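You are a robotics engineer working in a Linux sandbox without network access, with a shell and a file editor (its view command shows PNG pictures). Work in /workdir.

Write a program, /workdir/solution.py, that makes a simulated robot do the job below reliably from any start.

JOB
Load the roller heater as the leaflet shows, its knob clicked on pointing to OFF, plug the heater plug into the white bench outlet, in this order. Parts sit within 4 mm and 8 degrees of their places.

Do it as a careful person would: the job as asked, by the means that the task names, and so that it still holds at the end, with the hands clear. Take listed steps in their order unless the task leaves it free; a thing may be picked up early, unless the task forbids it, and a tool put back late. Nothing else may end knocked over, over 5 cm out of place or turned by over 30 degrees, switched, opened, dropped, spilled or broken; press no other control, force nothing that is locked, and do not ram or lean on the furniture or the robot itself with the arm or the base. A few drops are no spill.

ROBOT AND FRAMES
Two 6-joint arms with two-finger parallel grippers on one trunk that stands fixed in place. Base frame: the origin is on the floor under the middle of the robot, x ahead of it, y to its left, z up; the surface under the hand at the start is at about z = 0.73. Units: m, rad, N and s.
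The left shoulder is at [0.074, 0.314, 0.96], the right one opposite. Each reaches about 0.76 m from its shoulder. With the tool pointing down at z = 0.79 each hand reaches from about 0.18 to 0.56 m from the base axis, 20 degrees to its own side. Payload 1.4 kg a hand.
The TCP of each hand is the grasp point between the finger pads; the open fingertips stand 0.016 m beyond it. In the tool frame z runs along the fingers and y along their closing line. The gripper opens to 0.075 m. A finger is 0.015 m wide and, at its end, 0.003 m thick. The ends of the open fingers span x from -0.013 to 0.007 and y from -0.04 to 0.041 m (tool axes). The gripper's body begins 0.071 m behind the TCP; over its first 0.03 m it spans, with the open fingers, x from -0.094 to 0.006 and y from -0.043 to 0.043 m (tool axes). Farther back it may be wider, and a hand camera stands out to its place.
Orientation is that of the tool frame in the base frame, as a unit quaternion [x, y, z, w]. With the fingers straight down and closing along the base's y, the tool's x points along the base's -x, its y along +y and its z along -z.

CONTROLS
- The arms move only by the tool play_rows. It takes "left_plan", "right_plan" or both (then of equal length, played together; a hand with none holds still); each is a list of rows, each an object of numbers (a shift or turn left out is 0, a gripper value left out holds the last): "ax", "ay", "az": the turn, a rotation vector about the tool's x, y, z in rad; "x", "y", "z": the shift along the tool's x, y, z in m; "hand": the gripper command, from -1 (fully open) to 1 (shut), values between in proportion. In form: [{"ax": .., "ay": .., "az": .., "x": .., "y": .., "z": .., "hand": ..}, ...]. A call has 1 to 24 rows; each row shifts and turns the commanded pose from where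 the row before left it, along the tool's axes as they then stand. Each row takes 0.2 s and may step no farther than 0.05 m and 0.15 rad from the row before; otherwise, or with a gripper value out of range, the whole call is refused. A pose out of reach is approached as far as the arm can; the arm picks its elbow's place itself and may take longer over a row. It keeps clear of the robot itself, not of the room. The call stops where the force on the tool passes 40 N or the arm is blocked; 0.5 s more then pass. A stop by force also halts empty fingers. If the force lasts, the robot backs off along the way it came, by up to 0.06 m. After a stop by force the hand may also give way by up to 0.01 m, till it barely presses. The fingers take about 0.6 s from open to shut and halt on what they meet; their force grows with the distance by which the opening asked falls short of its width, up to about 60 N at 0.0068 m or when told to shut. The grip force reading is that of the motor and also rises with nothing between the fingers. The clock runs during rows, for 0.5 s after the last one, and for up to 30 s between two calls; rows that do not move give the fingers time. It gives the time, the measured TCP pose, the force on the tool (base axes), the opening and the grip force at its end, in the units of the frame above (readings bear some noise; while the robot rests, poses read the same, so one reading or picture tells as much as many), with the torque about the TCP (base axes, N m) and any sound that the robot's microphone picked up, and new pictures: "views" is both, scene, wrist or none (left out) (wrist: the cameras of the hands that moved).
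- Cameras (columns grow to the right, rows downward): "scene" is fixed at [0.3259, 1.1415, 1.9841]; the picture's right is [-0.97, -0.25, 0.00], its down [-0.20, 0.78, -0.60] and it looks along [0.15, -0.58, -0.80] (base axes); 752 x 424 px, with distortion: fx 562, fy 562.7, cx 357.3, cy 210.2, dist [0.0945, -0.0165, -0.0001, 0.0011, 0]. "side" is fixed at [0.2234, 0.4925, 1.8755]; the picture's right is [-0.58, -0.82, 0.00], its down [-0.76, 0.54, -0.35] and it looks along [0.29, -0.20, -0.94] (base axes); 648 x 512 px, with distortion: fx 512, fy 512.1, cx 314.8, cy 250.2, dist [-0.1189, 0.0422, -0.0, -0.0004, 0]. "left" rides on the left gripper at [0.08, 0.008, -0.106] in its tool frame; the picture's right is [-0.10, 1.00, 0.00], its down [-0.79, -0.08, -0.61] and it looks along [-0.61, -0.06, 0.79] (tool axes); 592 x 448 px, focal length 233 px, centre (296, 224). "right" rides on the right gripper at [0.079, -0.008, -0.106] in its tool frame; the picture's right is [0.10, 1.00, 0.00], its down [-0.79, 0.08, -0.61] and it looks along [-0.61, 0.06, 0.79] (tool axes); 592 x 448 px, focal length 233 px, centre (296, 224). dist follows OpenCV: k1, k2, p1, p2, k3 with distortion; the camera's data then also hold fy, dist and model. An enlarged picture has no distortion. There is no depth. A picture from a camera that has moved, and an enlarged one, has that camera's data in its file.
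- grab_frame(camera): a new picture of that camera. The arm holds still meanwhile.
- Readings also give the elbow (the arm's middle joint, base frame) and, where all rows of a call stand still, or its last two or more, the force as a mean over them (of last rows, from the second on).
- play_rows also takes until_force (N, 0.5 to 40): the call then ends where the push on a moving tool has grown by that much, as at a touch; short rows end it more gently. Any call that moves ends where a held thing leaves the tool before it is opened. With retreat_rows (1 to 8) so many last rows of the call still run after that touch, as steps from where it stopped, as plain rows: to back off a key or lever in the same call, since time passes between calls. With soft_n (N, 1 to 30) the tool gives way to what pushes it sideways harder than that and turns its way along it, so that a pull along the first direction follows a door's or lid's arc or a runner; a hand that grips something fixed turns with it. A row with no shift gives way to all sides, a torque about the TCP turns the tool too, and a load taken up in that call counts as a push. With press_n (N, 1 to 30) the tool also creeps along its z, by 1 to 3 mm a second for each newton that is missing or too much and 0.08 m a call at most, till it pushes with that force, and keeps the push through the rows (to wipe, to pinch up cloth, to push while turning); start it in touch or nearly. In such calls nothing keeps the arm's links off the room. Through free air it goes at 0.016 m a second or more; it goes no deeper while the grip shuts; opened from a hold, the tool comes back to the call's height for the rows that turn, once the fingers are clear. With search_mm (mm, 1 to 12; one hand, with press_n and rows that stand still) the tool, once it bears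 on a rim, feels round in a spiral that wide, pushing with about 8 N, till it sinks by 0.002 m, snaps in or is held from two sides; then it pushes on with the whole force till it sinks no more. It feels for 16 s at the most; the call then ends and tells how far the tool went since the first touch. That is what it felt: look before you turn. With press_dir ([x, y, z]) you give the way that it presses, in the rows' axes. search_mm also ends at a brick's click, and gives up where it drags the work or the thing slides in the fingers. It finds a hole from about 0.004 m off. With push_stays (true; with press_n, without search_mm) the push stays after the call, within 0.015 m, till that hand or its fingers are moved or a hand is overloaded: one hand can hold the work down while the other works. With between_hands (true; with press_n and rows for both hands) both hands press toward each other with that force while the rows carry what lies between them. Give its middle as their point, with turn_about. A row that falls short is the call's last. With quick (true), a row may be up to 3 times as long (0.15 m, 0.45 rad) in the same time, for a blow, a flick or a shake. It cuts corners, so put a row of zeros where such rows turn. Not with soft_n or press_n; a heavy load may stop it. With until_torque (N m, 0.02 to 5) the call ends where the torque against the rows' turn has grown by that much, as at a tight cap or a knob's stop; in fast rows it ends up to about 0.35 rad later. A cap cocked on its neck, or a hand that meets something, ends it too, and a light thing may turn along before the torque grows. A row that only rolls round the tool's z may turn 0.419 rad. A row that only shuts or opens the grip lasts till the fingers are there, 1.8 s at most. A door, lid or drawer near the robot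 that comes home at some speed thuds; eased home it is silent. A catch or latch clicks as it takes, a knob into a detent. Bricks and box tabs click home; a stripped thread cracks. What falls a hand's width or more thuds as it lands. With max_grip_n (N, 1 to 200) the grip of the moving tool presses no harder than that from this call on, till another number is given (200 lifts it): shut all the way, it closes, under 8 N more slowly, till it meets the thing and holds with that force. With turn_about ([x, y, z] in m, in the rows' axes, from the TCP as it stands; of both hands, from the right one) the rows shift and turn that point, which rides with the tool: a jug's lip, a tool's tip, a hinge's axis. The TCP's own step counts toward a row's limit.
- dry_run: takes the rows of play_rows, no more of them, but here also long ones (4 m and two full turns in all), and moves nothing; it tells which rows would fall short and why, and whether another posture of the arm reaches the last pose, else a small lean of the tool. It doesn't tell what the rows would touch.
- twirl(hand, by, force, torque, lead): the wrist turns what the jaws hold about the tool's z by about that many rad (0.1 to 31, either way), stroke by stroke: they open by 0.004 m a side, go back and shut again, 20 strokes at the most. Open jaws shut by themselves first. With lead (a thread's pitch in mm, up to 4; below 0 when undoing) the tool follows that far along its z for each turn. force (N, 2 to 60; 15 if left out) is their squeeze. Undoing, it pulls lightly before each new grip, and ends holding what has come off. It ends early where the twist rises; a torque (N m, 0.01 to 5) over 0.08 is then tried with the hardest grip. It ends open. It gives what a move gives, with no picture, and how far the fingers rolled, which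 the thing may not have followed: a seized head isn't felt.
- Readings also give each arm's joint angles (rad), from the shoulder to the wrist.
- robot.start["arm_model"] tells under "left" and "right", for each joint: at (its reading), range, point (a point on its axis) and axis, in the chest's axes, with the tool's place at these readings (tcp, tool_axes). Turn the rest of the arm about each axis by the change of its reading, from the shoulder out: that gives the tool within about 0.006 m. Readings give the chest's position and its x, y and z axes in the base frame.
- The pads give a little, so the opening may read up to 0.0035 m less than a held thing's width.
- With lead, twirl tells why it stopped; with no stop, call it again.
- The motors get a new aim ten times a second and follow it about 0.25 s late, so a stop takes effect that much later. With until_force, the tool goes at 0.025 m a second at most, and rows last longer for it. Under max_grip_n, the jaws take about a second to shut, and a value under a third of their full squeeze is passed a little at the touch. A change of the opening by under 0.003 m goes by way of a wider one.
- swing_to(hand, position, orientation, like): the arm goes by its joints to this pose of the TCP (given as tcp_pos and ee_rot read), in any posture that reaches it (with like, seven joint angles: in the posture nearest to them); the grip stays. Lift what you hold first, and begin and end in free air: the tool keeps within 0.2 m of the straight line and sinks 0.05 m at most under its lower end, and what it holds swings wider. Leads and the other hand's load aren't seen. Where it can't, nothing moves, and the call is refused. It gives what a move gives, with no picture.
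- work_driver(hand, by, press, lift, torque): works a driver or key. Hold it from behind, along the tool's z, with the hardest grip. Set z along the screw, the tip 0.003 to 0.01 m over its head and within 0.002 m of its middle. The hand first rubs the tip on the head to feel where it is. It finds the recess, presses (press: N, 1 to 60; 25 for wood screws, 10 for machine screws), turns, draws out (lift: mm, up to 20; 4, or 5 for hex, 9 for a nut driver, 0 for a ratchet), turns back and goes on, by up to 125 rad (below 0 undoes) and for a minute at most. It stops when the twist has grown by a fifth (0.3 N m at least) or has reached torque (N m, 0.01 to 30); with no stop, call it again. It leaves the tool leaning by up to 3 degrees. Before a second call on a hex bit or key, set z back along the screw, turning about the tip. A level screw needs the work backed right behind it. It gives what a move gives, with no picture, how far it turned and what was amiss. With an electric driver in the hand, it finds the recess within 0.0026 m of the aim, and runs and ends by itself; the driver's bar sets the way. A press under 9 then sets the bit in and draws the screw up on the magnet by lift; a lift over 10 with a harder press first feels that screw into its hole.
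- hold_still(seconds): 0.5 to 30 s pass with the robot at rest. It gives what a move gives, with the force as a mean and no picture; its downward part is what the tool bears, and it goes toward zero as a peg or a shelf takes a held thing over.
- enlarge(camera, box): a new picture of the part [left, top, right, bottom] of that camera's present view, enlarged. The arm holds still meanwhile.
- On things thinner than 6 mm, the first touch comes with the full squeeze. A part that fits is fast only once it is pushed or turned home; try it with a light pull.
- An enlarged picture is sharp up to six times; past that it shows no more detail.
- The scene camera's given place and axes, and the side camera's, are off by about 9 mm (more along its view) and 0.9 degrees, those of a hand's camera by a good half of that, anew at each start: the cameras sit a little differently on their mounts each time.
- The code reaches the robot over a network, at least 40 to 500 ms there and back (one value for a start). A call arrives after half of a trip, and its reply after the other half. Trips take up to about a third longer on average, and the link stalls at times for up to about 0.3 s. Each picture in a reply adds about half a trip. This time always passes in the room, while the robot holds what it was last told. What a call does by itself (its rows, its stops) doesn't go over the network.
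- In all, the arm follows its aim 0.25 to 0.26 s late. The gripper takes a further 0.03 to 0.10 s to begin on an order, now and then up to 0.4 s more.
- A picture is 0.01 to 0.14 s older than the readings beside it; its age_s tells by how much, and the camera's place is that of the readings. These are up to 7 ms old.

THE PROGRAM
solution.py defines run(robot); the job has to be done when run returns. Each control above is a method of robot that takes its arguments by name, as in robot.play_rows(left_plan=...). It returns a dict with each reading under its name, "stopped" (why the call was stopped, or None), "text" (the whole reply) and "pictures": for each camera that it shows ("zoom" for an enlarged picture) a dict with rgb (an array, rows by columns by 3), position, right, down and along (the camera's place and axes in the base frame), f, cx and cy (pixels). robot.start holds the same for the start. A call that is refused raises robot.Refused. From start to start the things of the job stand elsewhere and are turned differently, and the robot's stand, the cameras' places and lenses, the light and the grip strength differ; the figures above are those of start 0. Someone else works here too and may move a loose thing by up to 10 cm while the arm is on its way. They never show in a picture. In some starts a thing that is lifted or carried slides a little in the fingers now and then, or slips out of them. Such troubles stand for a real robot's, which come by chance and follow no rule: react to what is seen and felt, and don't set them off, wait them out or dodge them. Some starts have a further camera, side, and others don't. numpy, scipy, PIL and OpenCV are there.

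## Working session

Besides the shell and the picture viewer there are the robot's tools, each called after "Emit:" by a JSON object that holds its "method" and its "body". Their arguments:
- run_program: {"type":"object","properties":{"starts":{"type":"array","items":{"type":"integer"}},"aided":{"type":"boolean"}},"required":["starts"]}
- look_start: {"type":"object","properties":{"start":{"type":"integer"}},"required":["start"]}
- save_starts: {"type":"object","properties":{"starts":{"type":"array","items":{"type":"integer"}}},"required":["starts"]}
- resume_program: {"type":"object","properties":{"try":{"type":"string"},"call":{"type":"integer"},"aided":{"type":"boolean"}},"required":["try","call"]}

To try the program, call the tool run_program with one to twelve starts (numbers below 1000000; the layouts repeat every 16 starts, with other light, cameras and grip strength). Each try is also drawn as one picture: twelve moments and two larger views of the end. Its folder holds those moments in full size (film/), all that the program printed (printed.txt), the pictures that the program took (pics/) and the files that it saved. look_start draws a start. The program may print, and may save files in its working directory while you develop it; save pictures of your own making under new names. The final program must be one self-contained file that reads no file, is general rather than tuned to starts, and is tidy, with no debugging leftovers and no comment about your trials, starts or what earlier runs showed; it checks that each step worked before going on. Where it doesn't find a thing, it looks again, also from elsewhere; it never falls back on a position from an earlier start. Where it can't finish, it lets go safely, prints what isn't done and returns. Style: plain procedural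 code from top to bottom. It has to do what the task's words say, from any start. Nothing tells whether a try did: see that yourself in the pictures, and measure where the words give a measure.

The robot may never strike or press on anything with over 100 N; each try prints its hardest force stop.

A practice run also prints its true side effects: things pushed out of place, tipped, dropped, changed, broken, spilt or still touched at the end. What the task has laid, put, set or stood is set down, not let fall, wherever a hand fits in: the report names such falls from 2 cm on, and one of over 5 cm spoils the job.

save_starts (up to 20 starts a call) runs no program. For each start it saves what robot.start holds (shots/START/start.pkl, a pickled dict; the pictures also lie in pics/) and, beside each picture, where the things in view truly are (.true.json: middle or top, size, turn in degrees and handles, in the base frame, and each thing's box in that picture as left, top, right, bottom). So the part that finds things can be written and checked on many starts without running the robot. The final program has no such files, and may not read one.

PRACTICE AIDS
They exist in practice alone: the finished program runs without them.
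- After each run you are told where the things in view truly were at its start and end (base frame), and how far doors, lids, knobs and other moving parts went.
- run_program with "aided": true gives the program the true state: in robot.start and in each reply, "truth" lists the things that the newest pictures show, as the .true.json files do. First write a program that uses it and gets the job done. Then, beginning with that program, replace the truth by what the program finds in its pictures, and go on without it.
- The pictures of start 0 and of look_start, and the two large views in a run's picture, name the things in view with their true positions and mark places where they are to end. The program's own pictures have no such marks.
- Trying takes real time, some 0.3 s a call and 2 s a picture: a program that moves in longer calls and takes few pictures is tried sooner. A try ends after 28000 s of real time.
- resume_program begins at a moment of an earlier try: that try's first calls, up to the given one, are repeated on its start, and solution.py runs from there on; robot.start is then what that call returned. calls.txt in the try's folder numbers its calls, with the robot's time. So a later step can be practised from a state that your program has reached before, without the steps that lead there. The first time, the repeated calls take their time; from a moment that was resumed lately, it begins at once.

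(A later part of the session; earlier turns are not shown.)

```bash
cd /workdir && cat src/70_jobs.py src/80_plug.py src/90_run.py src/10_base.py
```

```text
# ---------------------------------------------------------------- loading the heater

RELAY_COST = 1.5


def free_spots(thing, hand, resting):
    """Poses in which a thing rests so on the bench with room round it, those handiest for this hand first."""
    kind = thing["kind"]
    near = (0.42, 0.3) if hand == "left" else (0.42, 0.05)
    turns = (np.arange(-90, 90, 15) if kind == "cover" else [0] if upright(resting) and kind != "knob"
             else np.arange(0, 360, 45))
    x, y, turn = combinations(np.arange(-0.2, -0.03, 0.02), np.arange(-0.42, 0.37, 0.02), turns)
    places = WORLD["heater"] @ tool_pose(np.c_[x, y, 0 * x], turn * DEGREE, np.pi)
    blocks = [(*found[:6], 2.0) for found in obstacles(but=thing)]
    room = clearance(shifted(places @ resting, UP), points_of(kind), blocks)
    order = np.argsort(np.linalg.norm(places[:, :2, 3] - near, axis=1) - 8 * room)
    spots = []
    for place in places[order[room[order] > 0.015]]:
        if len(spots) < 6 * len(turns) and all(np.linalg.norm(place - spot) > 0.05 for spot in spots):
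            spots.append(place)
    return [place @ resting for place in spots]


def onward_rating(thing, spot, goal):
    """How well a thing can be taken on from a spot; one that lies there has to be stood up first."""
    if thing["kind"] == "plug":
        return best_grasp("right", thing, spot)["rating"]
    standing = pose_at((*middle_of(dict(thing, pose=spot))[:2], BENCH_Z))
    return best_grasp("left", thing, spot, goal if upright(spot) else standing)["rating"]


def best_relay(thing, goal):
    """The rating, hand and spot for moving a thing to where it can be taken on to its goal."""
    best, start = (-np.inf, None, None), thing["pose"]
    tables = {hand: takings(hand, thing, start, all_grasps(thing["kind"], start)) for hand in ARMS}
    for resting in resting_poses(thing["kind"])[:2 if upright(start) else 3]:
        for hand, table in tables.items():
            for spot in free_spots(thing, hand, resting) if len(table["rating"]) else []:
                score = best_of(hand, thing, table, spot)["rating"]
                if score > best[0] + 0.3:
                    best = max(best, (min(score, onward_rating(thing, spot, goal)), hand, spot), key=lambda option: option[0])
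                if best[0] > min(table["rating"].max() - 1, -2):
                    break
        if best[0] > -8:
            break
    return best


def relay(robot, thing, goal, direct=-np.inf):
    """Move a thing to a handier spot, if that beats this rating of the direct way. Tells whether that was tried."""
    score, hand, spot = best_relay(thing, goal)
    note("relay", score, hand, None if spot is None else (spot[:3, 3], spot[:3, 2]))  #DBG
    if score - RELAY_COST <= direct:
        return False
    if take(robot, hand, thing, spot) and not set_down(robot, hand, spot):
        put_away(robot, hand)
    return True


def put_away(robot, hand):
    """Set down whatever the hand holds on a free spot. Tells whether the hand is empty."""
    thing, tries = ARMS[hand]["load"], 3
    for resting in [] if thing is None else resting_poses(thing["kind"]):
        for spot in free_spots(thing, hand, resting):
            if tries and tool_for(hand, spot) is not None:
                tries -= 1
                set_down(robot, hand, spot)
    return ARMS[hand]["load"] is None


def hands_free_and_found(robot, kind):
    """Empty the hands and look again for what has been lost. Tells whether a thing of this kind is at hand."""
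    if not all([put_away(robot, hand) for hand in ARMS]):
        return False
    if WORLD["lost"] is not None or not things_of(kind, "loose"):
        search(robot)
    return bool(things_of(kind, "loose"))


def fetch_from_behind(robot):
    """Bring forward the rollers that would be hard to reach over the loaded heater."""
    loaded = [block(WORLD["heater"], PLATE_X - 0.01, PLATE_Y - 0.008, 0, BENCH_Z + SEAT_Z["large"] + ROUND["large"][1])]
    for thing in [thing for kind in ROWS for thing in things_of(kind, "loose")]:
        if carried(inverse(WORLD["heater"]), thing["pose"][:3, 3])[0] > 0:
            WORLD["unexplored"] = loaded
            score = max(best_grasp(hand, thing, thing["pose"])["rating"] for hand in ARMS)
            WORLD["unexplored"] = []
            note("behind", thing["kind"], thing["pose"][:3, 3], score)  #DBG
            if score < -2 and hands_free_and_found(robot, thing["kind"]):
                relay(robot, thing, WORLD["heater"] @ pose_at((ROWS[thing["kind"]]["x"], 0, SEAT_Z[thing["kind"]])))


def load_part(robot, kind, x, y):
    """Bring a thing of this kind to its seat on the heater. Tells whether that worked."""
    seat = pose_at((x, y, SEAT_Z[kind]))
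    goal = WORLD["heater"] @ seat
    for _ in range(9):
        if not hands_free_and_found(robot, kind):
            return False
        loose = sorted(things_of(kind, "loose"), key=lambda thing: np.linalg.norm(middle_of(thing)[:2] - (0.4, 0.3)))
        loose = [thing for thing in loose if np.linalg.norm((thing["pose"] - goal)[:2, 3]) < 0.02] or loose
        score, thing = -np.inf, loose[0]
        for candidate in loose:
            score, thing = max((score, thing), (best_grasp("left", candidate, candidate["pose"], goal)["rating"], candidate),
                               key=lambda option: option[0])
            if score > -2:
                break
        note("load_part", kind, score)  #DBG
        if score < -2.5 and relay(robot, thing, goal, score):
            continue
        if take(robot, "left", thing, goal) and put_on_heater(robot, "left", seat):
            return True
    return False


# ---------------------------------------------------------------- plugging in
# The plug lies with its pins toward the robot, and no grasp that reaches it there can also reach the outlet.
# So one hand lifts it by the pins' end and passes it to the other, which holds it by the cord's end.

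def backed(tool, distance):
    return shifted(tool, -distance * tool[..., :3, 2])


def plugging_grasp(hand, offset):
    """The best grasp for plugging in that leaves room for a hand that holds the plug so, and its width."""
    sideways = abs(offset[1, 1]) > 0.7
    heading, pitch = combinations((90, 270) if sideways else (0, 180), np.arange(38, 56, 2))
    table = grasp_table((0, 0, 0.0188), heading, pitch, 0, 0.0065, 2 * PLUG[0 if sideways else 1], np.abs(pitch - 42) / 20)
    rated = ratings_at(hand, ARMS[other(hand)]["load"], things_of("outlet")[0]["pose"], table["tool"], table["gap"])[1]
    k = (rated[:, 0] - table["dislike"]).argmax()
    return (table["tool"][k], table["width"][k]) if np.isfinite(rated[k, 0]) else (None, None)


def meeting_pose(giver, offset, grasp):
    """A pose of the plug in the air at which both hands are at ease, or None."""
    x, y, z = combinations((0.47, 0.52), (-0.08, -0.03, 0.02, 0.07), (0.9, 0.95))
    turns = tool_pose((0, 0, 0), *(angle * DEGREE for angle in combinations(
        np.arange(-90, 91, 10), np.arange(30, 101, 10), np.arange(-110, 111, 10))))
    poses = np.concatenate([shifted(turns, place) for place in np.c_[x, y, z]]) @ offset
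    room = np.ones(len(poses))
    for hand, tool in ((other(giver), grasp), (giver, inverse(offset))):
        for distance in (0, 0.08):
            room = np.minimum(room, joint_room(hand, backed(poses @ tool, distance)))
            poses, room = poses[room > 0.03], room[room > 0.03]
            if not len(room):
                return None
        clear = clearance(poses @ tool, hand_points(hand, 0.045), obstacles())
        room = np.minimum(room, 20 * (clear - 0.015))
    note("meeting", room.max(), poses[room.argmax()][:3, 3], poses[room.argmax()][:3, 2])  #DBG
    return poses[room.argmax()] if room.max() > 0 else None


def reach_for_plug(robot, taker, plug, grasp):
    """Bring the open fingers round the plug in the other hand, by sight. Tells whether they are there."""
    giver, pose = other(taker), plug["pose"]
    for distance in (0.05, 0.028):
        if not move(robot, taker, backed(pose @ grasp, distance), 0.08):
            return False
        view = look(robot, taker, carried(pose, (0, 0, 0.005)), 0.04)
        mask_hand(view, tool_of(giver), ARMS[giver]["gap"])
        pose, share = fit_thing(view, "plug", pose, [0.004] * 3 + [0.02] * 3, 0.005, plug, enough=0.6)
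        dump("over", view=view, pose=pose, kind="plug")  #DBG
        note("over", share, change_to(pose, plug["pose"]) * 1e3)  #DBG
        if share < 0.35 or ARMS[giver]["load"] is None:
            return False
    return settle(robot, taker, pose @ grasp, 0.002, 2, -(pose @ grasp)[:3, 2])


def hand_over(robot, giver):
    """Pass the plug to the other hand."""
    plug, taker = ARMS[giver]["load"], other(giver)
    grasp, width = plugging_grasp(taker, plug["offset"])
    pose = None if grasp is None else meeting_pose(giver, plug["offset"], grasp)
    if pose is None or not (travel(robot, giver, pose @ inverse(plug["offset"]), speed=0.15) and look_at_load(robot, giver, 0.04)
                            and travel(robot, taker, backed(plug["pose"] @ grasp, 0.08), width + 0.02)):
        return
    leaving = taker
    if reach_for_plug(robot, taker, plug, grasp) and abs(grip(robot, taker, GRIP_FORCE) - width + 0.0005) < 0.003:
        if ARMS[giver]["load"] is plug:
            ARMS[giver]["load"], ARMS[taker]["load"], leaving = None, plug, giver
            plug.update(offset=inverse(grasp), width=ARMS[taker]["gap"])
    note("taken", leaving, ARMS[taker]["gap"] * 1e3, ARMS[giver]["force"], ARMS[taker]["force"])  #DBG
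    set_gap(robot, leaving, width + 0.02)
    move(robot, leaving, backed(tool_of(leaving), 0.08))
    park(robot, leaving)


def outlet_in(view):
    """The outlet's pose as this picture shows it, or None."""
    outlet = things_of("outlet")[0]
    pose, share = fit_thing(view, "outlet", outlet["pose"], [0.003] * 3 + [0.005, 0.005, 0.02], 0.004, enough=0.6)
    dump("outlet", view=view, pose=pose, kind="outlet")  #DBG
    note("outlet", share, change_to(pose, outlet["pose"]) * 1e3)  #DBG
    return pose if share > 0.5 else None


def push_home(robot, hand):
    """Feel the held plug into the outlet, press it home and let go of it."""
    plug, outlet = ARMS[hand]["load"], things_of("outlet")[0]["pose"]
    grip(robot, hand, 200)
    if not travel(robot, hand, shifted(outlet @ inverse(plug["offset"]), 0.045 * UP), speed=0.15):
        return
    view = look_at_load(robot, hand, 0.066, outlet[:3, 3] + 0.033 * UP)
    seen = None if view is None else outlet_in(view)
    if seen is None:
        return
    tool = seen @ inverse(plug["offset"])
    if not (settle(robot, hand, shifted(tool, (PIN_LENGTH + 0.005) * UP)) and click_in(robot, hand, tool, PIN_LENGTH)):
        move(robot, hand, shifted(tool, 0.045 * UP))
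    elif ARMS[hand]["load"] is plug:
        plug.update(pose=seen, state="placed")
        things_of("outlet")[0]["pose"] = seen
        ARMS[hand]["load"] = None
        set_gap(robot, hand, plug["width"] + 0.016)
        move(robot, hand, backed(tool_of(hand), 0.07), 0.08)


def plugged_in(robot, hand):
    """Look from low down whether the plug's dark body reaches down to the white face of the outlet."""
    expected = things_of("outlet")[0]["pose"]
    foot, face = rectangle(-PLUG[0], PLUG[0], -PLUG[1], PLUG[1], 0.004, 0.005, (8, 8)), ring([0, 0, 0], 0.03, 16)
    for swing in (None, 0, -20):
        view = (look(robot, hand, expected[:3, 3], 0.07) if swing is None
                else look_from(robot, hand, expected[:3, 3], swing, 60, 0.2, 0, 0.07))
        if view is None:
            continue
        outlet, share = fit_or_seek(view, filled_outlet_edges, expected, [0.003] * 3 + [0.01, 0.01, 0.02], 0.004, ())
        front = foot[foot[:, 6:9] @ unit(carried(inverse(outlet), view["pose"][:3, 3])) > 0.4]
        dark, white = (sample(view["image"], project(view, carried(outlet, rows[:, :3]))).mean(1) for rows in (front, face))
        dump("plugged", view=view, pose=outlet, kind="outlet")  #DBG
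        note("plugged", share, np.percentile(dark, 80) / np.median(white) if len(dark) else None)  #DBG
        if share > 0.4 and len(dark) and np.percentile(dark, 80) < 0.42 * np.median(white):
            return True
    return False


def plug_in(robot):
    """Put the plug into the outlet. Tells whether that worked."""
    for _ in range(12):
        if ARMS["left"]["load"] is not None:
            push_home(robot, "left")
        elif ARMS["right"]["load"] is not None:
            hand_over(robot, "right")
        elif things_of("plug", "placed"):
            if plugged_in(robot, "left"):
                return True
            forget(things_of("plug")[0])
        elif not hands_free_and_found(robot, "plug"):
            return False
        else:
            plug = things_of("plug")[0]
            if np.isfinite(best_grasp("right", plug, plug["pose"])["rating"]) or not relay(robot, plug, None):
                take(robot, "right", plug)
        dump("state")  #DBG
    return False


# ---------------------------------------------------------------- the job

def work(robot, steps):
    """Do the steps in their order, taking each off the list once it is done."""
    if not survey(robot):
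        return
    fetch_from_behind(robot)
    while steps:
        kind, *place = steps[0]
        if not (plug_in(robot) if kind == "plug" else load_part(robot, kind, *place)):
            return
        steps.pop(0)
        dump("state")  #DBG


def run(robot):
    steps = PEGS + [("knob", *SHAFT), ("pot", *WELL), ("cover", 0, 0), ("plug",)]
    begin(robot.start)
    try:
        work(robot, steps)
    except robot.Refused as refusal:
        print("The robot refused a call:", refusal)
    for hand in ARMS:
        if not put_away(robot, hand):
            print(f"The {hand} hand found no place for what it holds.")
        park(robot, hand)
    names = [f"{kind} roller" if kind in ROWS else kind for kind, *_ in steps]
    print("Not in place: " + ", ".join(names) if names else "The heater is loaded and plugged in.")
"""Load the roller heater as its leaflet shows and plug it into the bench outlet.

The arms' readings are several millimetres and degrees off, so both arms are first calibrated by looking at
the heater with their hand cameras. Everything else is found in hand-camera pictures too: first roughly, by
colour in a picture laid flat on a level plane, then exactly, by fitting the edges of a simple model.
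Poses are 4 x 4 matrices in the base frame; lengths are in metres and angles in radians.
"""
import cv2
import numpy as np
from scipy.spatial.transform import Rotation

AXES = np.eye(3)
UP = AXES[2]
DEGREE = np.pi / 180
BENCH_Z = 0.73

ARMS = {}     # per hand: commanded pose, latest readings, calibration and what it carries
WORLD = {}    # what has been found: the heater, the outlet and the loose things


# ---------------------------------------------------------------- geometry

def unit(v):
    v = np.asarray(v, float)
    return v / np.maximum(np.linalg.norm(v, axis=-1, keepdims=True), 1e-12)


def wrapped(angle):
    return (angle + np.pi) % (2 * np.pi) - np.pi


def pose_at(place=(0, 0, 0), turn=(0, 0, 0)):
    pose = np.eye(4)
    pose[:3, :3] = cv2.Rodrigues(np.array(turn, float))[0]
    pose[:3, 3] = place
    return pose


def inverse(pose):
    return np.linalg.inv(pose)


def carried(pose, points):
    """Points given in the frame of one or many poses, in the outer frame."""
    return np.asarray(points, float) @ np.swapaxes(pose[..., :3, :3], -1, -2) + (
        pose[..., None, :3, 3] if np.ndim(points) > 1 else pose[..., :3, 3])


def shifted(pose, shift):
    result = np.array(pose)
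    result[..., :3, 3] += shift
    return result


def nudged(pose, change):
    """The pose shifted by change[:3] and turned about its own origin by change[3:], in base axes."""
    result = pose_at(pose[:3, 3] + change[:3], change[3:])
    result[:3, :3] = result[:3, :3] @ pose[:3, :3]
    return result


def change_to(goal, pose):
    """The change that nudges pose to goal; works on many poses at once."""
    turn = goal[..., :3, :3] @ np.swapaxes(pose[..., :3, :3], -1, -2)
    return np.concatenate([goal[..., :3, 3] - pose[..., :3, 3], Rotation.from_matrix(turn).as_rotvec()], -1)


def yaw_of(pose):
    return np.arctan2(pose[1, 0], pose[0, 0])


def upright(pose):
    return pose[2, 2] > 0.9


def tool_pose(place, heading, pitch, roll=0.0):
    """Fingers down, leaning by pitch toward heading; the hand camera then stands on the far side from it."""
    angles = np.stack(np.broadcast_arrays(heading, np.pi - np.asarray(pitch), roll), -1)
    pose = np.zeros(angles.shape[:-1] + (4, 4))
    pose[..., :3, :3] = Rotation.from_euler("ZYZ", angles).as_matrix()
    pose[..., :3, 3] = place
    pose[..., 3, 3] = 1
    return pose


def combinations(*choices):
    return [grid.ravel() for grid in np.meshgrid(*choices, indexing="ij")]


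def straight(start, goal, step=0.03, turn_step=0.1):
    """Poses along the straight way to goal, without the start."""
    change = change_to(goal, start)
    count = int(np.ceil(max(np.linalg.norm(change[:3]) / step, np.linalg.norm(change[3:]) / turn_step, 1e-3)))
    return np.array([nudged(start, change * (k + 1) / count) for k in range(count)])
```

```bash
cd /workdir && cat src/30_vision.py src/25_shapes.py
```

```text
# ---------------------------------------------------------------- pictures

def project(view, points):
    """Pixel positions of points; those behind the camera land far outside the picture."""
    local = (np.asarray(points) - view["pose"][:3, 3]) @ view["pose"][:3, :3]
    pixels = local[..., :2] / np.maximum(local[..., 2:], 1e-3) * view["f"] + view["centre"]
    return np.where(local[..., 2:] > 1e-3, np.clip(pixels, -5000, 5000), -5000)


def ray(view, pixel):
    return unit(view["pose"][:3, :3] @ np.r_[(np.asarray(pixel) - view["centre"]) / view["f"], 1])


def sample(image, pixels, outside=None):
    flat = np.asarray(pixels, np.float32).reshape(-1, 2)
    grid = np.concatenate([flat, np.zeros((-len(flat) % 1024, 2), np.float32)]).reshape(-1, 1024, 2)
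    border = cv2.BORDER_REPLICATE if outside is None else cv2.BORDER_CONSTANT
    values = cv2.remap(image, grid, None, cv2.INTER_LINEAR, borderMode=border, borderValue=(outside or 0,) * 3)
    return values.reshape((-1,) + image.shape[2:])[:len(flat)].reshape(np.shape(pixels)[:-1] + image.shape[2:])


def in_sight(view, points):
    """Which points lie in the picture and not behind the hand."""
    return sample(view["mask"], project(view, points), outside=255) == 0


def mask_off(view, points):
    """Mark the picture as hidden behind the convex body with these corners."""
    cv2.fillConvexPoly(view["mask"], cv2.convexHull(project(view, points).astype(np.int32)), 255)


def mask_hand(view, tool, gap):
    for sign in (-1, 1):
        for part in (FINGER[:2], FINGER[1:]):
            mask_off(view, carried(tool, [(x, sign * (gap / 2 + y), z + 0.0015) for z, back, thick in part
                                          for x in (back, 0.0075) for y in (-0.0015, thick + 0.0015)]))
    wide = max(gap / 2 + 0.03, 0.048)
    mask_off(view, carried(tool, np.transpose(combinations((-0.094, 0.008), (-wide, wide), (-0.055, -0.1)))))


def view_from(hand, picture, read, gap):
    """A hand camera's picture with the camera's true pose, and the hand masked off."""
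    tool = true_pose(hand, read)
    view = {"hand": hand, "read": read, "tool": tool, "f": picture["f"],
            "centre": np.array([picture["cx"], picture["cy"]]) - 0.5,
            "pose": tool @ camera_mount(hand, ARMS[hand]["errors"]),
            "image": cv2.GaussianBlur(picture["rgb"].astype(np.float32), (0, 0), 0.7),
            "mask": np.pad(np.zeros(np.array(picture["rgb"].shape[:2]) - 6, np.uint8), 3, constant_values=255)}
    mask_hand(view, tool, gap)
    return view


def camera_mount(hand, errors):
    return ARMS[hand]["mount"] @ pose_at(errors[12:15], errors[15:18])


def given_pose(picture):
    axes = Rotation.from_matrix(np.transpose([picture["right"], picture["down"], picture["along"]]))
    return pose_at(picture["position"], axes.as_rotvec())


def look(robot, hand, around=None, radius=0.06):
    """A new picture of the hand's camera with the arm at rest, enlarged on a place if one is given."""
    arm = ARMS[hand]
    take_readings(robot.hold_still(seconds=0.6))
    whole, box = np.array(arm["picture size"]), None
    if around is not None:
        local = carried(inverse(tool_of(hand) @ camera_mount(hand, arm["errors"])), around)
        depth = max(local[2], 0.03)
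        zoom = min(whole[1] / (2 * arm["f"] * radius / depth), 6)
        size = np.round(whole / zoom)
        corner = np.round(np.clip(local[:2] / depth * arm["f"] + (whole - size) / 2, 0, whole - size))
        box = [int(v) for v in (*corner, *(corner + size))] if zoom > 1.15 else None
    for _ in range(3):
        reply = robot.enlarge(camera=hand, box=box) if box else robot.grab_frame(camera=hand)
        picture = reply["pictures"]["zoom" if box else hand]
        crept = np.linalg.norm(picture["position"] - (arm["raw"] @ arm["mount"])[:3, 3])
        if crept < 0.003:
            break
        note("crept", crept)  #DBG
        take_readings(robot.hold_still(seconds=0.5))
    return view_from(hand, picture, arm["read"], arm["gap"])


def recalibrated(view):
    """An earlier picture with the camera's pose by the present calibration."""
    tool = true_pose(view["hand"], view["read"])
    return dict(view, tool=tool, pose=tool @ camera_mount(view["hand"], ARMS[view["hand"]]["errors"]))


def level_grid(low, high, z, cell):
    """Points of a level plane, in rows along x and columns along y."""
    xs, ys = np.arange(low[0], high[0], cell), np.arange(low[1], high[1], cell)
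    return np.stack(np.broadcast_arrays(xs[:, None], ys[None, :], z), -1)


def laid_flat(view, grid):
    """The picture's colours at the points of a grid, and where the grid is in sight."""
    pixels = project(view, grid)
    return sample(view["image"], pixels), sample(view["mask"], pixels, outside=255) == 0


def disc(radius, cell, hole=-1.0):
    """A filter that averages over a disc or a ring."""
    span = np.arange(-int(radius / cell) - 1, int(radius / cell) + 2) * cell
    distance = np.hypot(span[:, None], span[None, :])
    weights = np.clip((radius - distance) / cell + 0.5, 0, 1) * np.clip((distance - hole) / cell + 0.5, 0, 1)
    return (weights / weights.sum()).astype(np.float32)


def averaged(image, kernel):
    return cv2.filter2D(image.astype(np.float32), -1, kernel, borderType=cv2.BORDER_CONSTANT)


def peaks(score, least, apart):
    """Cells of the highest scores, at least so many cells apart, best first."""
    score = np.array(score, np.float32)
    found = []
    while score.max() > least and len(found) < 30:
        cell = np.unravel_index(score.argmax(), score.shape)
        found.append(cell)
        cv2.circle(score, (int(cell[1]), int(cell[0])), int(apart), -1e9, -1)
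    return found


# ---------------------------------------------------------------- fitting a model's edges to pictures
# A model is a function of the eye's place that gives the edges seen from there, one row for each sample:
# point, direction along the edge, outward direction, and +1 if it is brighter outside, -1 if darker, else 0.

def edges(points, along, outward, contrast=0):
    points = np.atleast_2d(points)
    return np.hstack([points, np.broadcast_to(along, points.shape), np.broadcast_to(outward, points.shape),
                      np.full((len(points), 1), contrast)])


def line(start, end, outward, count, contrast=0):
    start, end = np.array(start, float), np.array(end, float)
    points = start + (end - start) * ((np.arange(count) + 0.5) / count)[:, None]
    return edges(points, unit(end - start), np.array(outward, float), contrast)


def ring(centre, radius, count, contrast=0):
    angles = (np.arange(count) + 0.5) * 2 * np.pi / count
    outward = np.stack([np.cos(angles), np.sin(angles), 0 * angles], 1)
    return edges(centre + radius * outward, outward[:, [1, 0, 2]] * [-1, 1, 0], outward, contrast)


def rectangle(x0, x1, y0, y1, z, corner, counts, contrast=0):
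    return np.vstack([line([x, y0 + corner, z], [x, y1 - corner, z], [sign, 0, 0], counts[0], contrast)
                      for x, sign in ((x0, -1), (x1, 1))] +
                     [line([x0 + corner, y, z], [x1 - corner, y, z], [0, sign, 0], counts[1], contrast)
                      for y, sign in ((y0, -1), (y1, 1))])


def flanks(x, y, radius, z0, z1, eye, count, contrast=0):
    """The two outlines of an upright cylinder."""
    toward = np.arctan2(eye[1] - y, eye[0] - x)
    spread = np.arccos(min(radius / max(np.hypot(eye[0] - x, eye[1] - y), 1e-6), 1))
    sides = [np.array([np.cos(angle), np.sin(angle), 0]) for angle in (toward - spread, toward + spread)]
    return np.vstack([line(radius * side + [x, y, z0], radius * side + [x, y, z1], side, count, contrast)
                      for side in sides])


def box_outline(centre, half, rounding, eye, count, contrast=0):
    """The outline of a box with rounded edges."""
    inner, rows = np.array(half) - rounding, [np.zeros((0, 10))]
    for along, a, b in ((0, 1, 2), (1, 2, 0), (2, 0, 1)):
        for signs in ((-1, -1), (-1, 1), (1, -1), (1, 1)):
            middle = np.array(centre, float)
            middle[[a, b]] += inner[[a, b]] * signs
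            sight = eye - middle
            spread = np.arccos(min(rounding / max(np.hypot(sight[a], sight[b]), 1e-6), 1))
            for angle in np.arctan2(sight[b], sight[a]) + np.array([-spread, spread]):
                if np.cos(angle) * signs[0] > 0 and np.sin(angle) * signs[1] > 0:
                    outward, end = np.cos(angle) * AXES[a] + np.sin(angle) * AXES[b], inner[along] * AXES[along]
                    start = middle + rounding * outward
                    rows.append(line(start - end, start + end, outward, count[along], contrast))
    return np.vstack(rows)


def facing(rows, eye):
    return ((eye - rows[:, :3]) * rows[:, 6:9]).sum(1) > 0


def behind_posts(points, eye, posts):
    """Which points are hidden by upright cylinders (x, y, radius, foot, top) that they are no part of."""
    if len(posts) == 0:
        return np.zeros(len(points), bool)
    x, y, radius, foot, top = np.asarray(posts, float).T
    dx, dy, dz = (eye - points).T[:, :, None]
    px, py, pz = points[:, 0, None] - x, points[:, 1, None] - y, points[:, 2, None]
    a, b, squared = dx * dx + dy * dy + 1e-12, px * dx + py * dy, px * px + py * py
    root = np.sqrt(np.maximum(b * b - a * (squared - (radius + 0.0005) ** 2), 0))
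    dz = np.where(np.abs(dz) < 1e-6, 1e-6, dz)
    at_foot, at_top = (foot - pz) / dz, (top + 0.0005 - pz) / dz
    enters = np.maximum(np.maximum((-b - root) / a, np.minimum(at_foot, at_top)), 0)
    leaves = np.minimum(np.minimum((-b + root) / a, np.maximum(at_foot, at_top)), 1)
    own = (squared < (radius + 0.0015) ** 2) & (pz > foot - 0.001) & (pz < top + 0.001)
    own &= (squared > (radius - 0.0015) ** 2) | (pz > top - 0.001)
    return ((leaves > enters) & ~own).any(1)


def edges_in(view, model, pose, posts=()):
    """A model's visible edges: their rows, pixels and outward normals in the picture."""
    eye = view["pose"][:3, 3]
    rows = model(carried(inverse(pose), eye))
    points = carried(pose, rows[:, :3])
    seen = in_sight(view, points) & ~behind_posts(points, eye, posts)
    rows, points = rows[seen], points[seen]
    pixels = project(view, points)
    along, outward = (project(view, points + 1e-4 * rows[:, k:k + 3] @ pose[:3, :3].T) - pixels for k in (3, 6))
    normals = unit(along[:, ::-1] * [-1, 1])
    return rows, pixels, normals * np.where((outward * normals).sum(1) < 0, -1, 1)[:, None]


def nearest_edges(view, pixels, normals, contrast, reach):
    """Along each normal: how many pixels away the best edge within reach lies, and its strength."""
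    steps = np.arange(-int(2 * reach) - 3, int(2 * reach) + 4) / 2
    across = pixels[:, None] + normals[:, None] * steps[None, :, None]
    along = normals[:, None, ::-1] * [-1, 1]
    colours = sum(sample(view["image"], across + k * along) for k in (-1.2, 0, 1.2)) / 3
    slope, steps = (colours[:, 3:] - colours[:, :-3]) / 1.5, (steps[3:] + steps[:-3]) / 2
    strength = np.where(contrast[:, None] * slope.sum(2) < 0, 0, np.linalg.norm(slope, axis=2) / 3 ** 0.5)
    peak = (strength[:, 1:-1] >= strength[:, 2:]) & (strength[:, 1:-1] > strength[:, :-2])
    nearness = np.exp(-0.5 * (steps[1:-1] / (0.7 * reach)) ** 2)
    best = (np.sqrt(np.minimum(strength[:, 1:-1], 40)) * peak * nearness).argmax(1) + 1
    row = np.arange(len(pixels))
    before, top, after = (strength[row, best + k] for k in (-1, 0, 1))
    fraction = np.clip(0.5 * (before - after) / np.minimum(before - 2 * top + after, -1e-6), -1, 1)
    return steps[best] + fraction / 2, top * peak[row, best - 1]


def fit_edges(views, model, pose, spread, reaches=(8, 5, 3, 2, 1.5), posts=(), axes=AXES, faint=2.0):
    """Move a model, by about spread at most along and about the axes, till its edges lie on those in the pictures.

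    Gives the pose, the share of the visible edges that were met, and the information matrix of the pose.
    """
    weight = np.kron(np.eye(2), axes) / np.asarray(spread, float)
    start, prior = pose, weight @ weight.T
    for reach in reaches:
        matches = []
        for view in views:
            rows, pixels, normals = edges_in(view, model, pose, posts)
            if len(rows) >= 6:
                away, strength = nearest_edges(view, pixels, normals, rows[:, 9], reach)
                matches.append((view, rows[:, :3], pixels + normals * away[:, None], normals,
                                np.clip((strength - faint) / (3 * faint), 0, 1)))
        if not matches:
            return start, 0.0, prior
        trust = np.concatenate([match[4] for match in matches])
        for sharpness in (2.5, 3.0, 3.5, 4.0):
            slopes, misses = [], []
            for view, local, targets, normals, _ in matches:
                points = carried(pose, local)
                pixels = project(view, points)
                camera = view["pose"][:3, :3]
                depth = (points - view["pose"][:3, 3]) @ camera[:, 2]
                slope = np.c_[normals * view["f"], -((pixels - view["centre"]) * normals).sum(1)] @ camera.T
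                slope /= depth[:, None]
                slopes.append(np.hstack([slope, np.cross(points - pose[:3, 3], slope)]))
                misses.append(((targets - pixels) * normals).sum(1))
            slopes, misses = np.vstack(slopes), np.concatenate(misses)
            scale = max(0.5, reach / sharpness)
            weights = trust / (1 + (misses / scale) ** 2) ** 2 / (2 * scale) ** 2
            information = slopes.T @ (slopes * weights[:, None]) + prior
            pose = nudged(pose, np.linalg.solve(information,
                                                slopes.T @ (weights * misses) - prior @ change_to(pose, start)))
    return pose, float(((np.abs(misses) < 0.8) & (trust > 0)).mean()), information


def fit_or_seek(view, model, pose, spread, search, posts, axes=AXES, enough=0.75):
    """Fit a model that should be off by search at most; if that goes badly, seek it three times as far off."""
    widest = max(search * view["f"] / np.linalg.norm(pose[:3, 3] - view["pose"][:3, 3]), 3)
    reaches = np.geomspace(widest, 1.5, 2 + int(np.log(widest / 1.5) / 0.45))
    fitted, share, _ = fit_edges([view], model, pose, spread, reaches, posts, axes)
    if share < enough:
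        shift = (swung_onto_edges(view, model, pose, 2 * int(1.5 * widest), posts=posts) - pose)[:3, 3]
        second, second_share, _ = fit_edges([view], model, shifted(pose, shift), spread, reaches, posts, axes)
        if second_share > share:
            return second, second_share
    return fitted, share


def swung_onto_edges(view, model, pose, span, rolls=(0.0,), posts=()):
    """Coarse search: swing the model about the camera, by up to span pixels, onto the picture's edges."""
    soft = cv2.GaussianBlur(view["image"], (0, 0), 1.4)
    gradient = np.dstack([cv2.Sobel(soft, cv2.CV_32F, 1, 0), cv2.Sobel(soft, cv2.CV_32F, 0, 1)]) / 24
    gradient = np.pad(gradient, ((span, span), (span, span), (0, 0)))
    steps = np.arange(0, 2 * span + 1, 2)
    eye = pose_at(view["pose"][:3, 3])
    best, best_score = pose, -1
    for roll in rolls:
        rolled = eye @ pose_at(turn=roll * unit(pose[:3, 3] - eye[:3, 3])) @ inverse(eye) @ pose
        rows, pixels, normals = edges_in(view, model, rolled, posts)
        if len(rows) < 6:
            continue
        score = np.zeros((len(steps), len(steps)))
        for (column, row), (nx, ny), contrast in zip(np.round(pixels).astype(int), normals, rows[:, 9]):
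            patch = gradient[row:row + 2 * span + 1:2, column:column + 2 * span + 1:2]
            across, along = patch[..., :3] * nx + patch[..., 3:] * ny, patch[..., 3:] * nx - patch[..., :3] * ny
            strength = np.maximum((np.abs(across) - np.abs(along)).sum(2), 0)
            score += strength / (strength + 6) * (contrast * across.sum(2) >= 0) / len(rows)
        if score.max() > best_score:
            row, column = np.unravel_index(score.argmax(), score.shape)
            middle = pixels.mean(0)
            swing = np.cross(ray(view, middle), ray(view, middle + steps[[column, row]] - span))
            best, best_score = eye @ pose_at(turn=swing) @ inverse(eye) @ rolled, score.max()
    return best


# ---------------------------------------------------------------- shapes

# Sections of a finger: height along the tool's z, the x of its back edge, its thickness.
FINGER = [(0.016, -0.005, 0.003), (-0.003, -0.018, 0.005), (-0.058, -0.07, 0.026)]
FINGERTIP = (0.005, 0.0016, 0.016)

# The heater's frame: on the bench under the middle of the dark plate, x to the back row, y away from the knob.
PLATE_X, PLATE_Y, PLATE_Z = 0.0799, 0.1109, 0.04
BODY_X, BODY_Y, BODY_Z, BAND_Z = 0.092, (-0.188, 0.122), 0.0362, 0.0216
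WELL, WELL_RADIUS = (0.045, -0.151), 0.0205
SHAFT, SHAFT_TOP = (-0.045, -0.151), 0.048
PEG_TOP = 0.0895
LEAFLET = (0.08, 0.23, 0, BENCH_Z + 0.3, (0.29, 0.2))    # the room that is kept free for its stand
ROWS = {"large": {"x": 0.049, "count": 4, "pitch": 0.055, "peg": 0.0115, "tip": 0.0089},
        "medium": {"x": -0.005, "count": 4, "pitch": 0.055, "peg": 0.0085, "tip": 0.006},
        "small": {"x": -0.052, "count": 5, "pitch": 0.043, "peg": 0.006, "tip": 0.0035}}
PEGS = [(kind, row["x"], (k - (row["count"] - 1) / 2) * row["pitch"])
        for kind, row in ROWS.items() for k in range(row["count"])]
# Where the foot of each part comes to rest, and how far above that it first meets the heater.
SEAT_Z = {"large": 0.042, "medium": 0.042, "small": 0.042, "knob": BODY_Z, "pot": BAND_Z, "cover": BODY_Z}
ENTRY = {"large": 0.0475, "medium": 0.0475, "small": 0.0475, "knob": 0.01, "pot": 0.015, "cover": 0.068,
         "plug": 0.021}


def heater_edges(eye):
    plate = rectangle(-PLATE_X, PLATE_X, -PLATE_Y, PLATE_Y, PLATE_Z, 0.006, (24, 16), 1)
    plate[facing(plate, eye), 2] = BODY_Z
    body = rectangle(-BODY_X, BODY_X, *BODY_Y, BODY_Z, 0.015, (28, 16), -1)
    body[facing(body, eye), 2] = BAND_Z
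    rows = [plate, body, ring([*WELL, BODY_Z], WELL_RADIUS, 16, 1)]
    for kind, x, y in PEGS:
        rows += [flanks(x, y, ROWS[kind]["peg"], PLATE_Z + 0.012, PEG_TOP - 0.008, eye, 4),
                 ring([x, y, PEG_TOP], ROWS[kind]["tip"], 10)]
    rows = np.vstack(rows)
    pegs = [(x, y, ROWS[kind]["peg"], PLATE_Z, PEG_TOP) for kind, x, y in PEGS]
    return rows[~behind_posts(rows[:, :3], eye, pegs)]


# Round things, each in a frame at the middle of its foot: radius and height.
ROUND = {"large": (0.0187, 0.062), "medium": (0.0148, 0.062), "small": (0.0118, 0.062),
         "pot": (0.02, 0.044), "knob": (0.015, 0.018)}
POINTER = (0.001, 0.014, 0.0015)


def round_edges(kind, eye):
    radius, height = ROUND[kind]
    top, foot = ring([0, 0, height - 0.0007], radius - 0.0001, 28), ring([0, 0, 0.0003], radius - 0.0001, 28)
    rows = [top[facing(top, eye) == (eye[2] < height)], foot[facing(foot, eye) == (eye[2] > 0)]]
    if kind in ROWS:
        rows.append(flanks(0, 0, radius - 0.0011, 0.008, height - 0.008, eye, 12))
    else:
        rows.append(flanks(0, 0, radius, 0.002, height - 0.002, eye, 8))
    if eye[2] > height + 0.01:
        if kind == "knob":
            rows.append(rectangle(*POINTER[:2], -POINTER[2], POINTER[2], height, 0.0005, (2, 10), -1))
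        else:
            rows.append(ring([0, 0, height], 0.0166, 32, -1) if kind == "pot" else ring([0, 0, height], 0.004, 10, -1))
    return np.vstack(rows)


# The cover's frame is at the middle of its foot, with y along the handle: half sizes of the box and the handle.
COVER, HANDLE = (0.0838, 0.1146, 0.0402), (0.0075, 0.0348, 0.009)
HANDLE_Z = 2 * COVER[2] + HANDLE[2]


def cover_edges(eye):
    return np.vstack([box_outline((0, 0, COVER[2]), COVER, 0.0045, eye, (16, 20, 8)),
                      box_outline((0, 0, HANDLE_Z), HANDLE, 0.003, eye, (4, 14, 4))])


# The frames of the outlet and the plug meet when it is plugged in: z out of the outlet, x toward the round pin.
OUTLET_Z, OUTLET_PLATE, OUTLET_BASE, OUTLET_RING = 0.036, 0.04, 0.06, 0.025
ROUND_PIN, BLADES = (0.0079, 0.0), [(-0.004, -0.00635), (-0.004, 0.00635)]
PLUG = (0.0138, 0.0128, 0.01485)    # half sizes of the body
PIN_LENGTH, BLADE_LENGTH = 0.021, 0.0162


def outlet_edges(eye):
    return np.vstack([ring([0, 0, 0], OUTLET_RING, 32, 1), ring([*ROUND_PIN, 0], 0.0028, 12, 1),
                      box_outline((0, 0, -0.004), (OUTLET_PLATE, OUTLET_PLATE, 0.004), 0.002, eye, (10, 10, 1))] +
                     [rectangle(x - 0.0038, x + 0.0038, y - 0.0013, y + 0.0013, 0, 0.0002, (1, 5), 1)
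                      for x, y in BLADES])


def plug_body_edges(eye):
    return box_outline((0, 0, PLUG[2]), PLUG, 0.0035, eye, (10, 10, 10), 1)


def behind_plug(rows, eye):
    sight = np.linspace(0.0005, 0.06, 40)[:, None, None] * unit(eye - rows[:, :3]) + rows[:, :3]
    return (np.abs(sight - (0, 0, PLUG[2])) < PLUG).all(2).any(0)


def filled_outlet_edges(eye):
    rows = np.vstack([outlet_edges(eye), ring([0, 0, 0], OUTLET_RING, 31, 1)])
    return rows[~behind_plug(rows, eye) & (np.hypot(rows[:, 0], rows[:, 1]) > PLUG[0])]


def plug_edges(eye):
    pins = np.vstack([flanks(*ROUND_PIN, 0.00235, 0.002 - PIN_LENGTH, -0.001, eye, 8)] +
                     [box_outline((*blade, -BLADE_LENGTH / 2), (0.0032, 0.0007, BLADE_LENGTH / 2), 0.0002, eye, (2, 0, 4))
                      for blade in BLADES])
    return np.vstack([plug_body_edges(eye), pins[~behind_plug(pins, eye)]])


LEAN = 9 * DEGREE    # a round thing that is let go leaning so far rights itself
COUNTS = {"large": 4, "medium": 4, "small": 5, "pot": 1, "knob": 1, "cover": 1, "outlet": 1, "plug": 1}


def resting_poses(kind):
    """The ways in which a thing can rest on the bench, with its middle over the origin; the usual way first."""
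    on_its_side = pose_at(turn=(0, -np.pi / 2, 0))
    if kind == "plug":
        return [shifted(on_its_side @ pose_at((0, 0, -PLUG[2]), k * np.pi / 2 * UP), PLUG[k % 2] * UP) for k in range(4)]
    if kind == "cover":
        return [pose_at()]
    radius, height = ROUND[kind]
    leaning = pose_at(radius * np.sin(LEAN) * UP, (0, LEAN, 0))
    return [pose_at(), leaning, shifted(on_its_side, (height / 2, 0, radius))]


def model_of(kind):
    return {"cover": cover_edges, "outlet": outlet_edges, "plug": plug_edges}.get(
        kind, lambda eye: round_edges(kind, eye))
```

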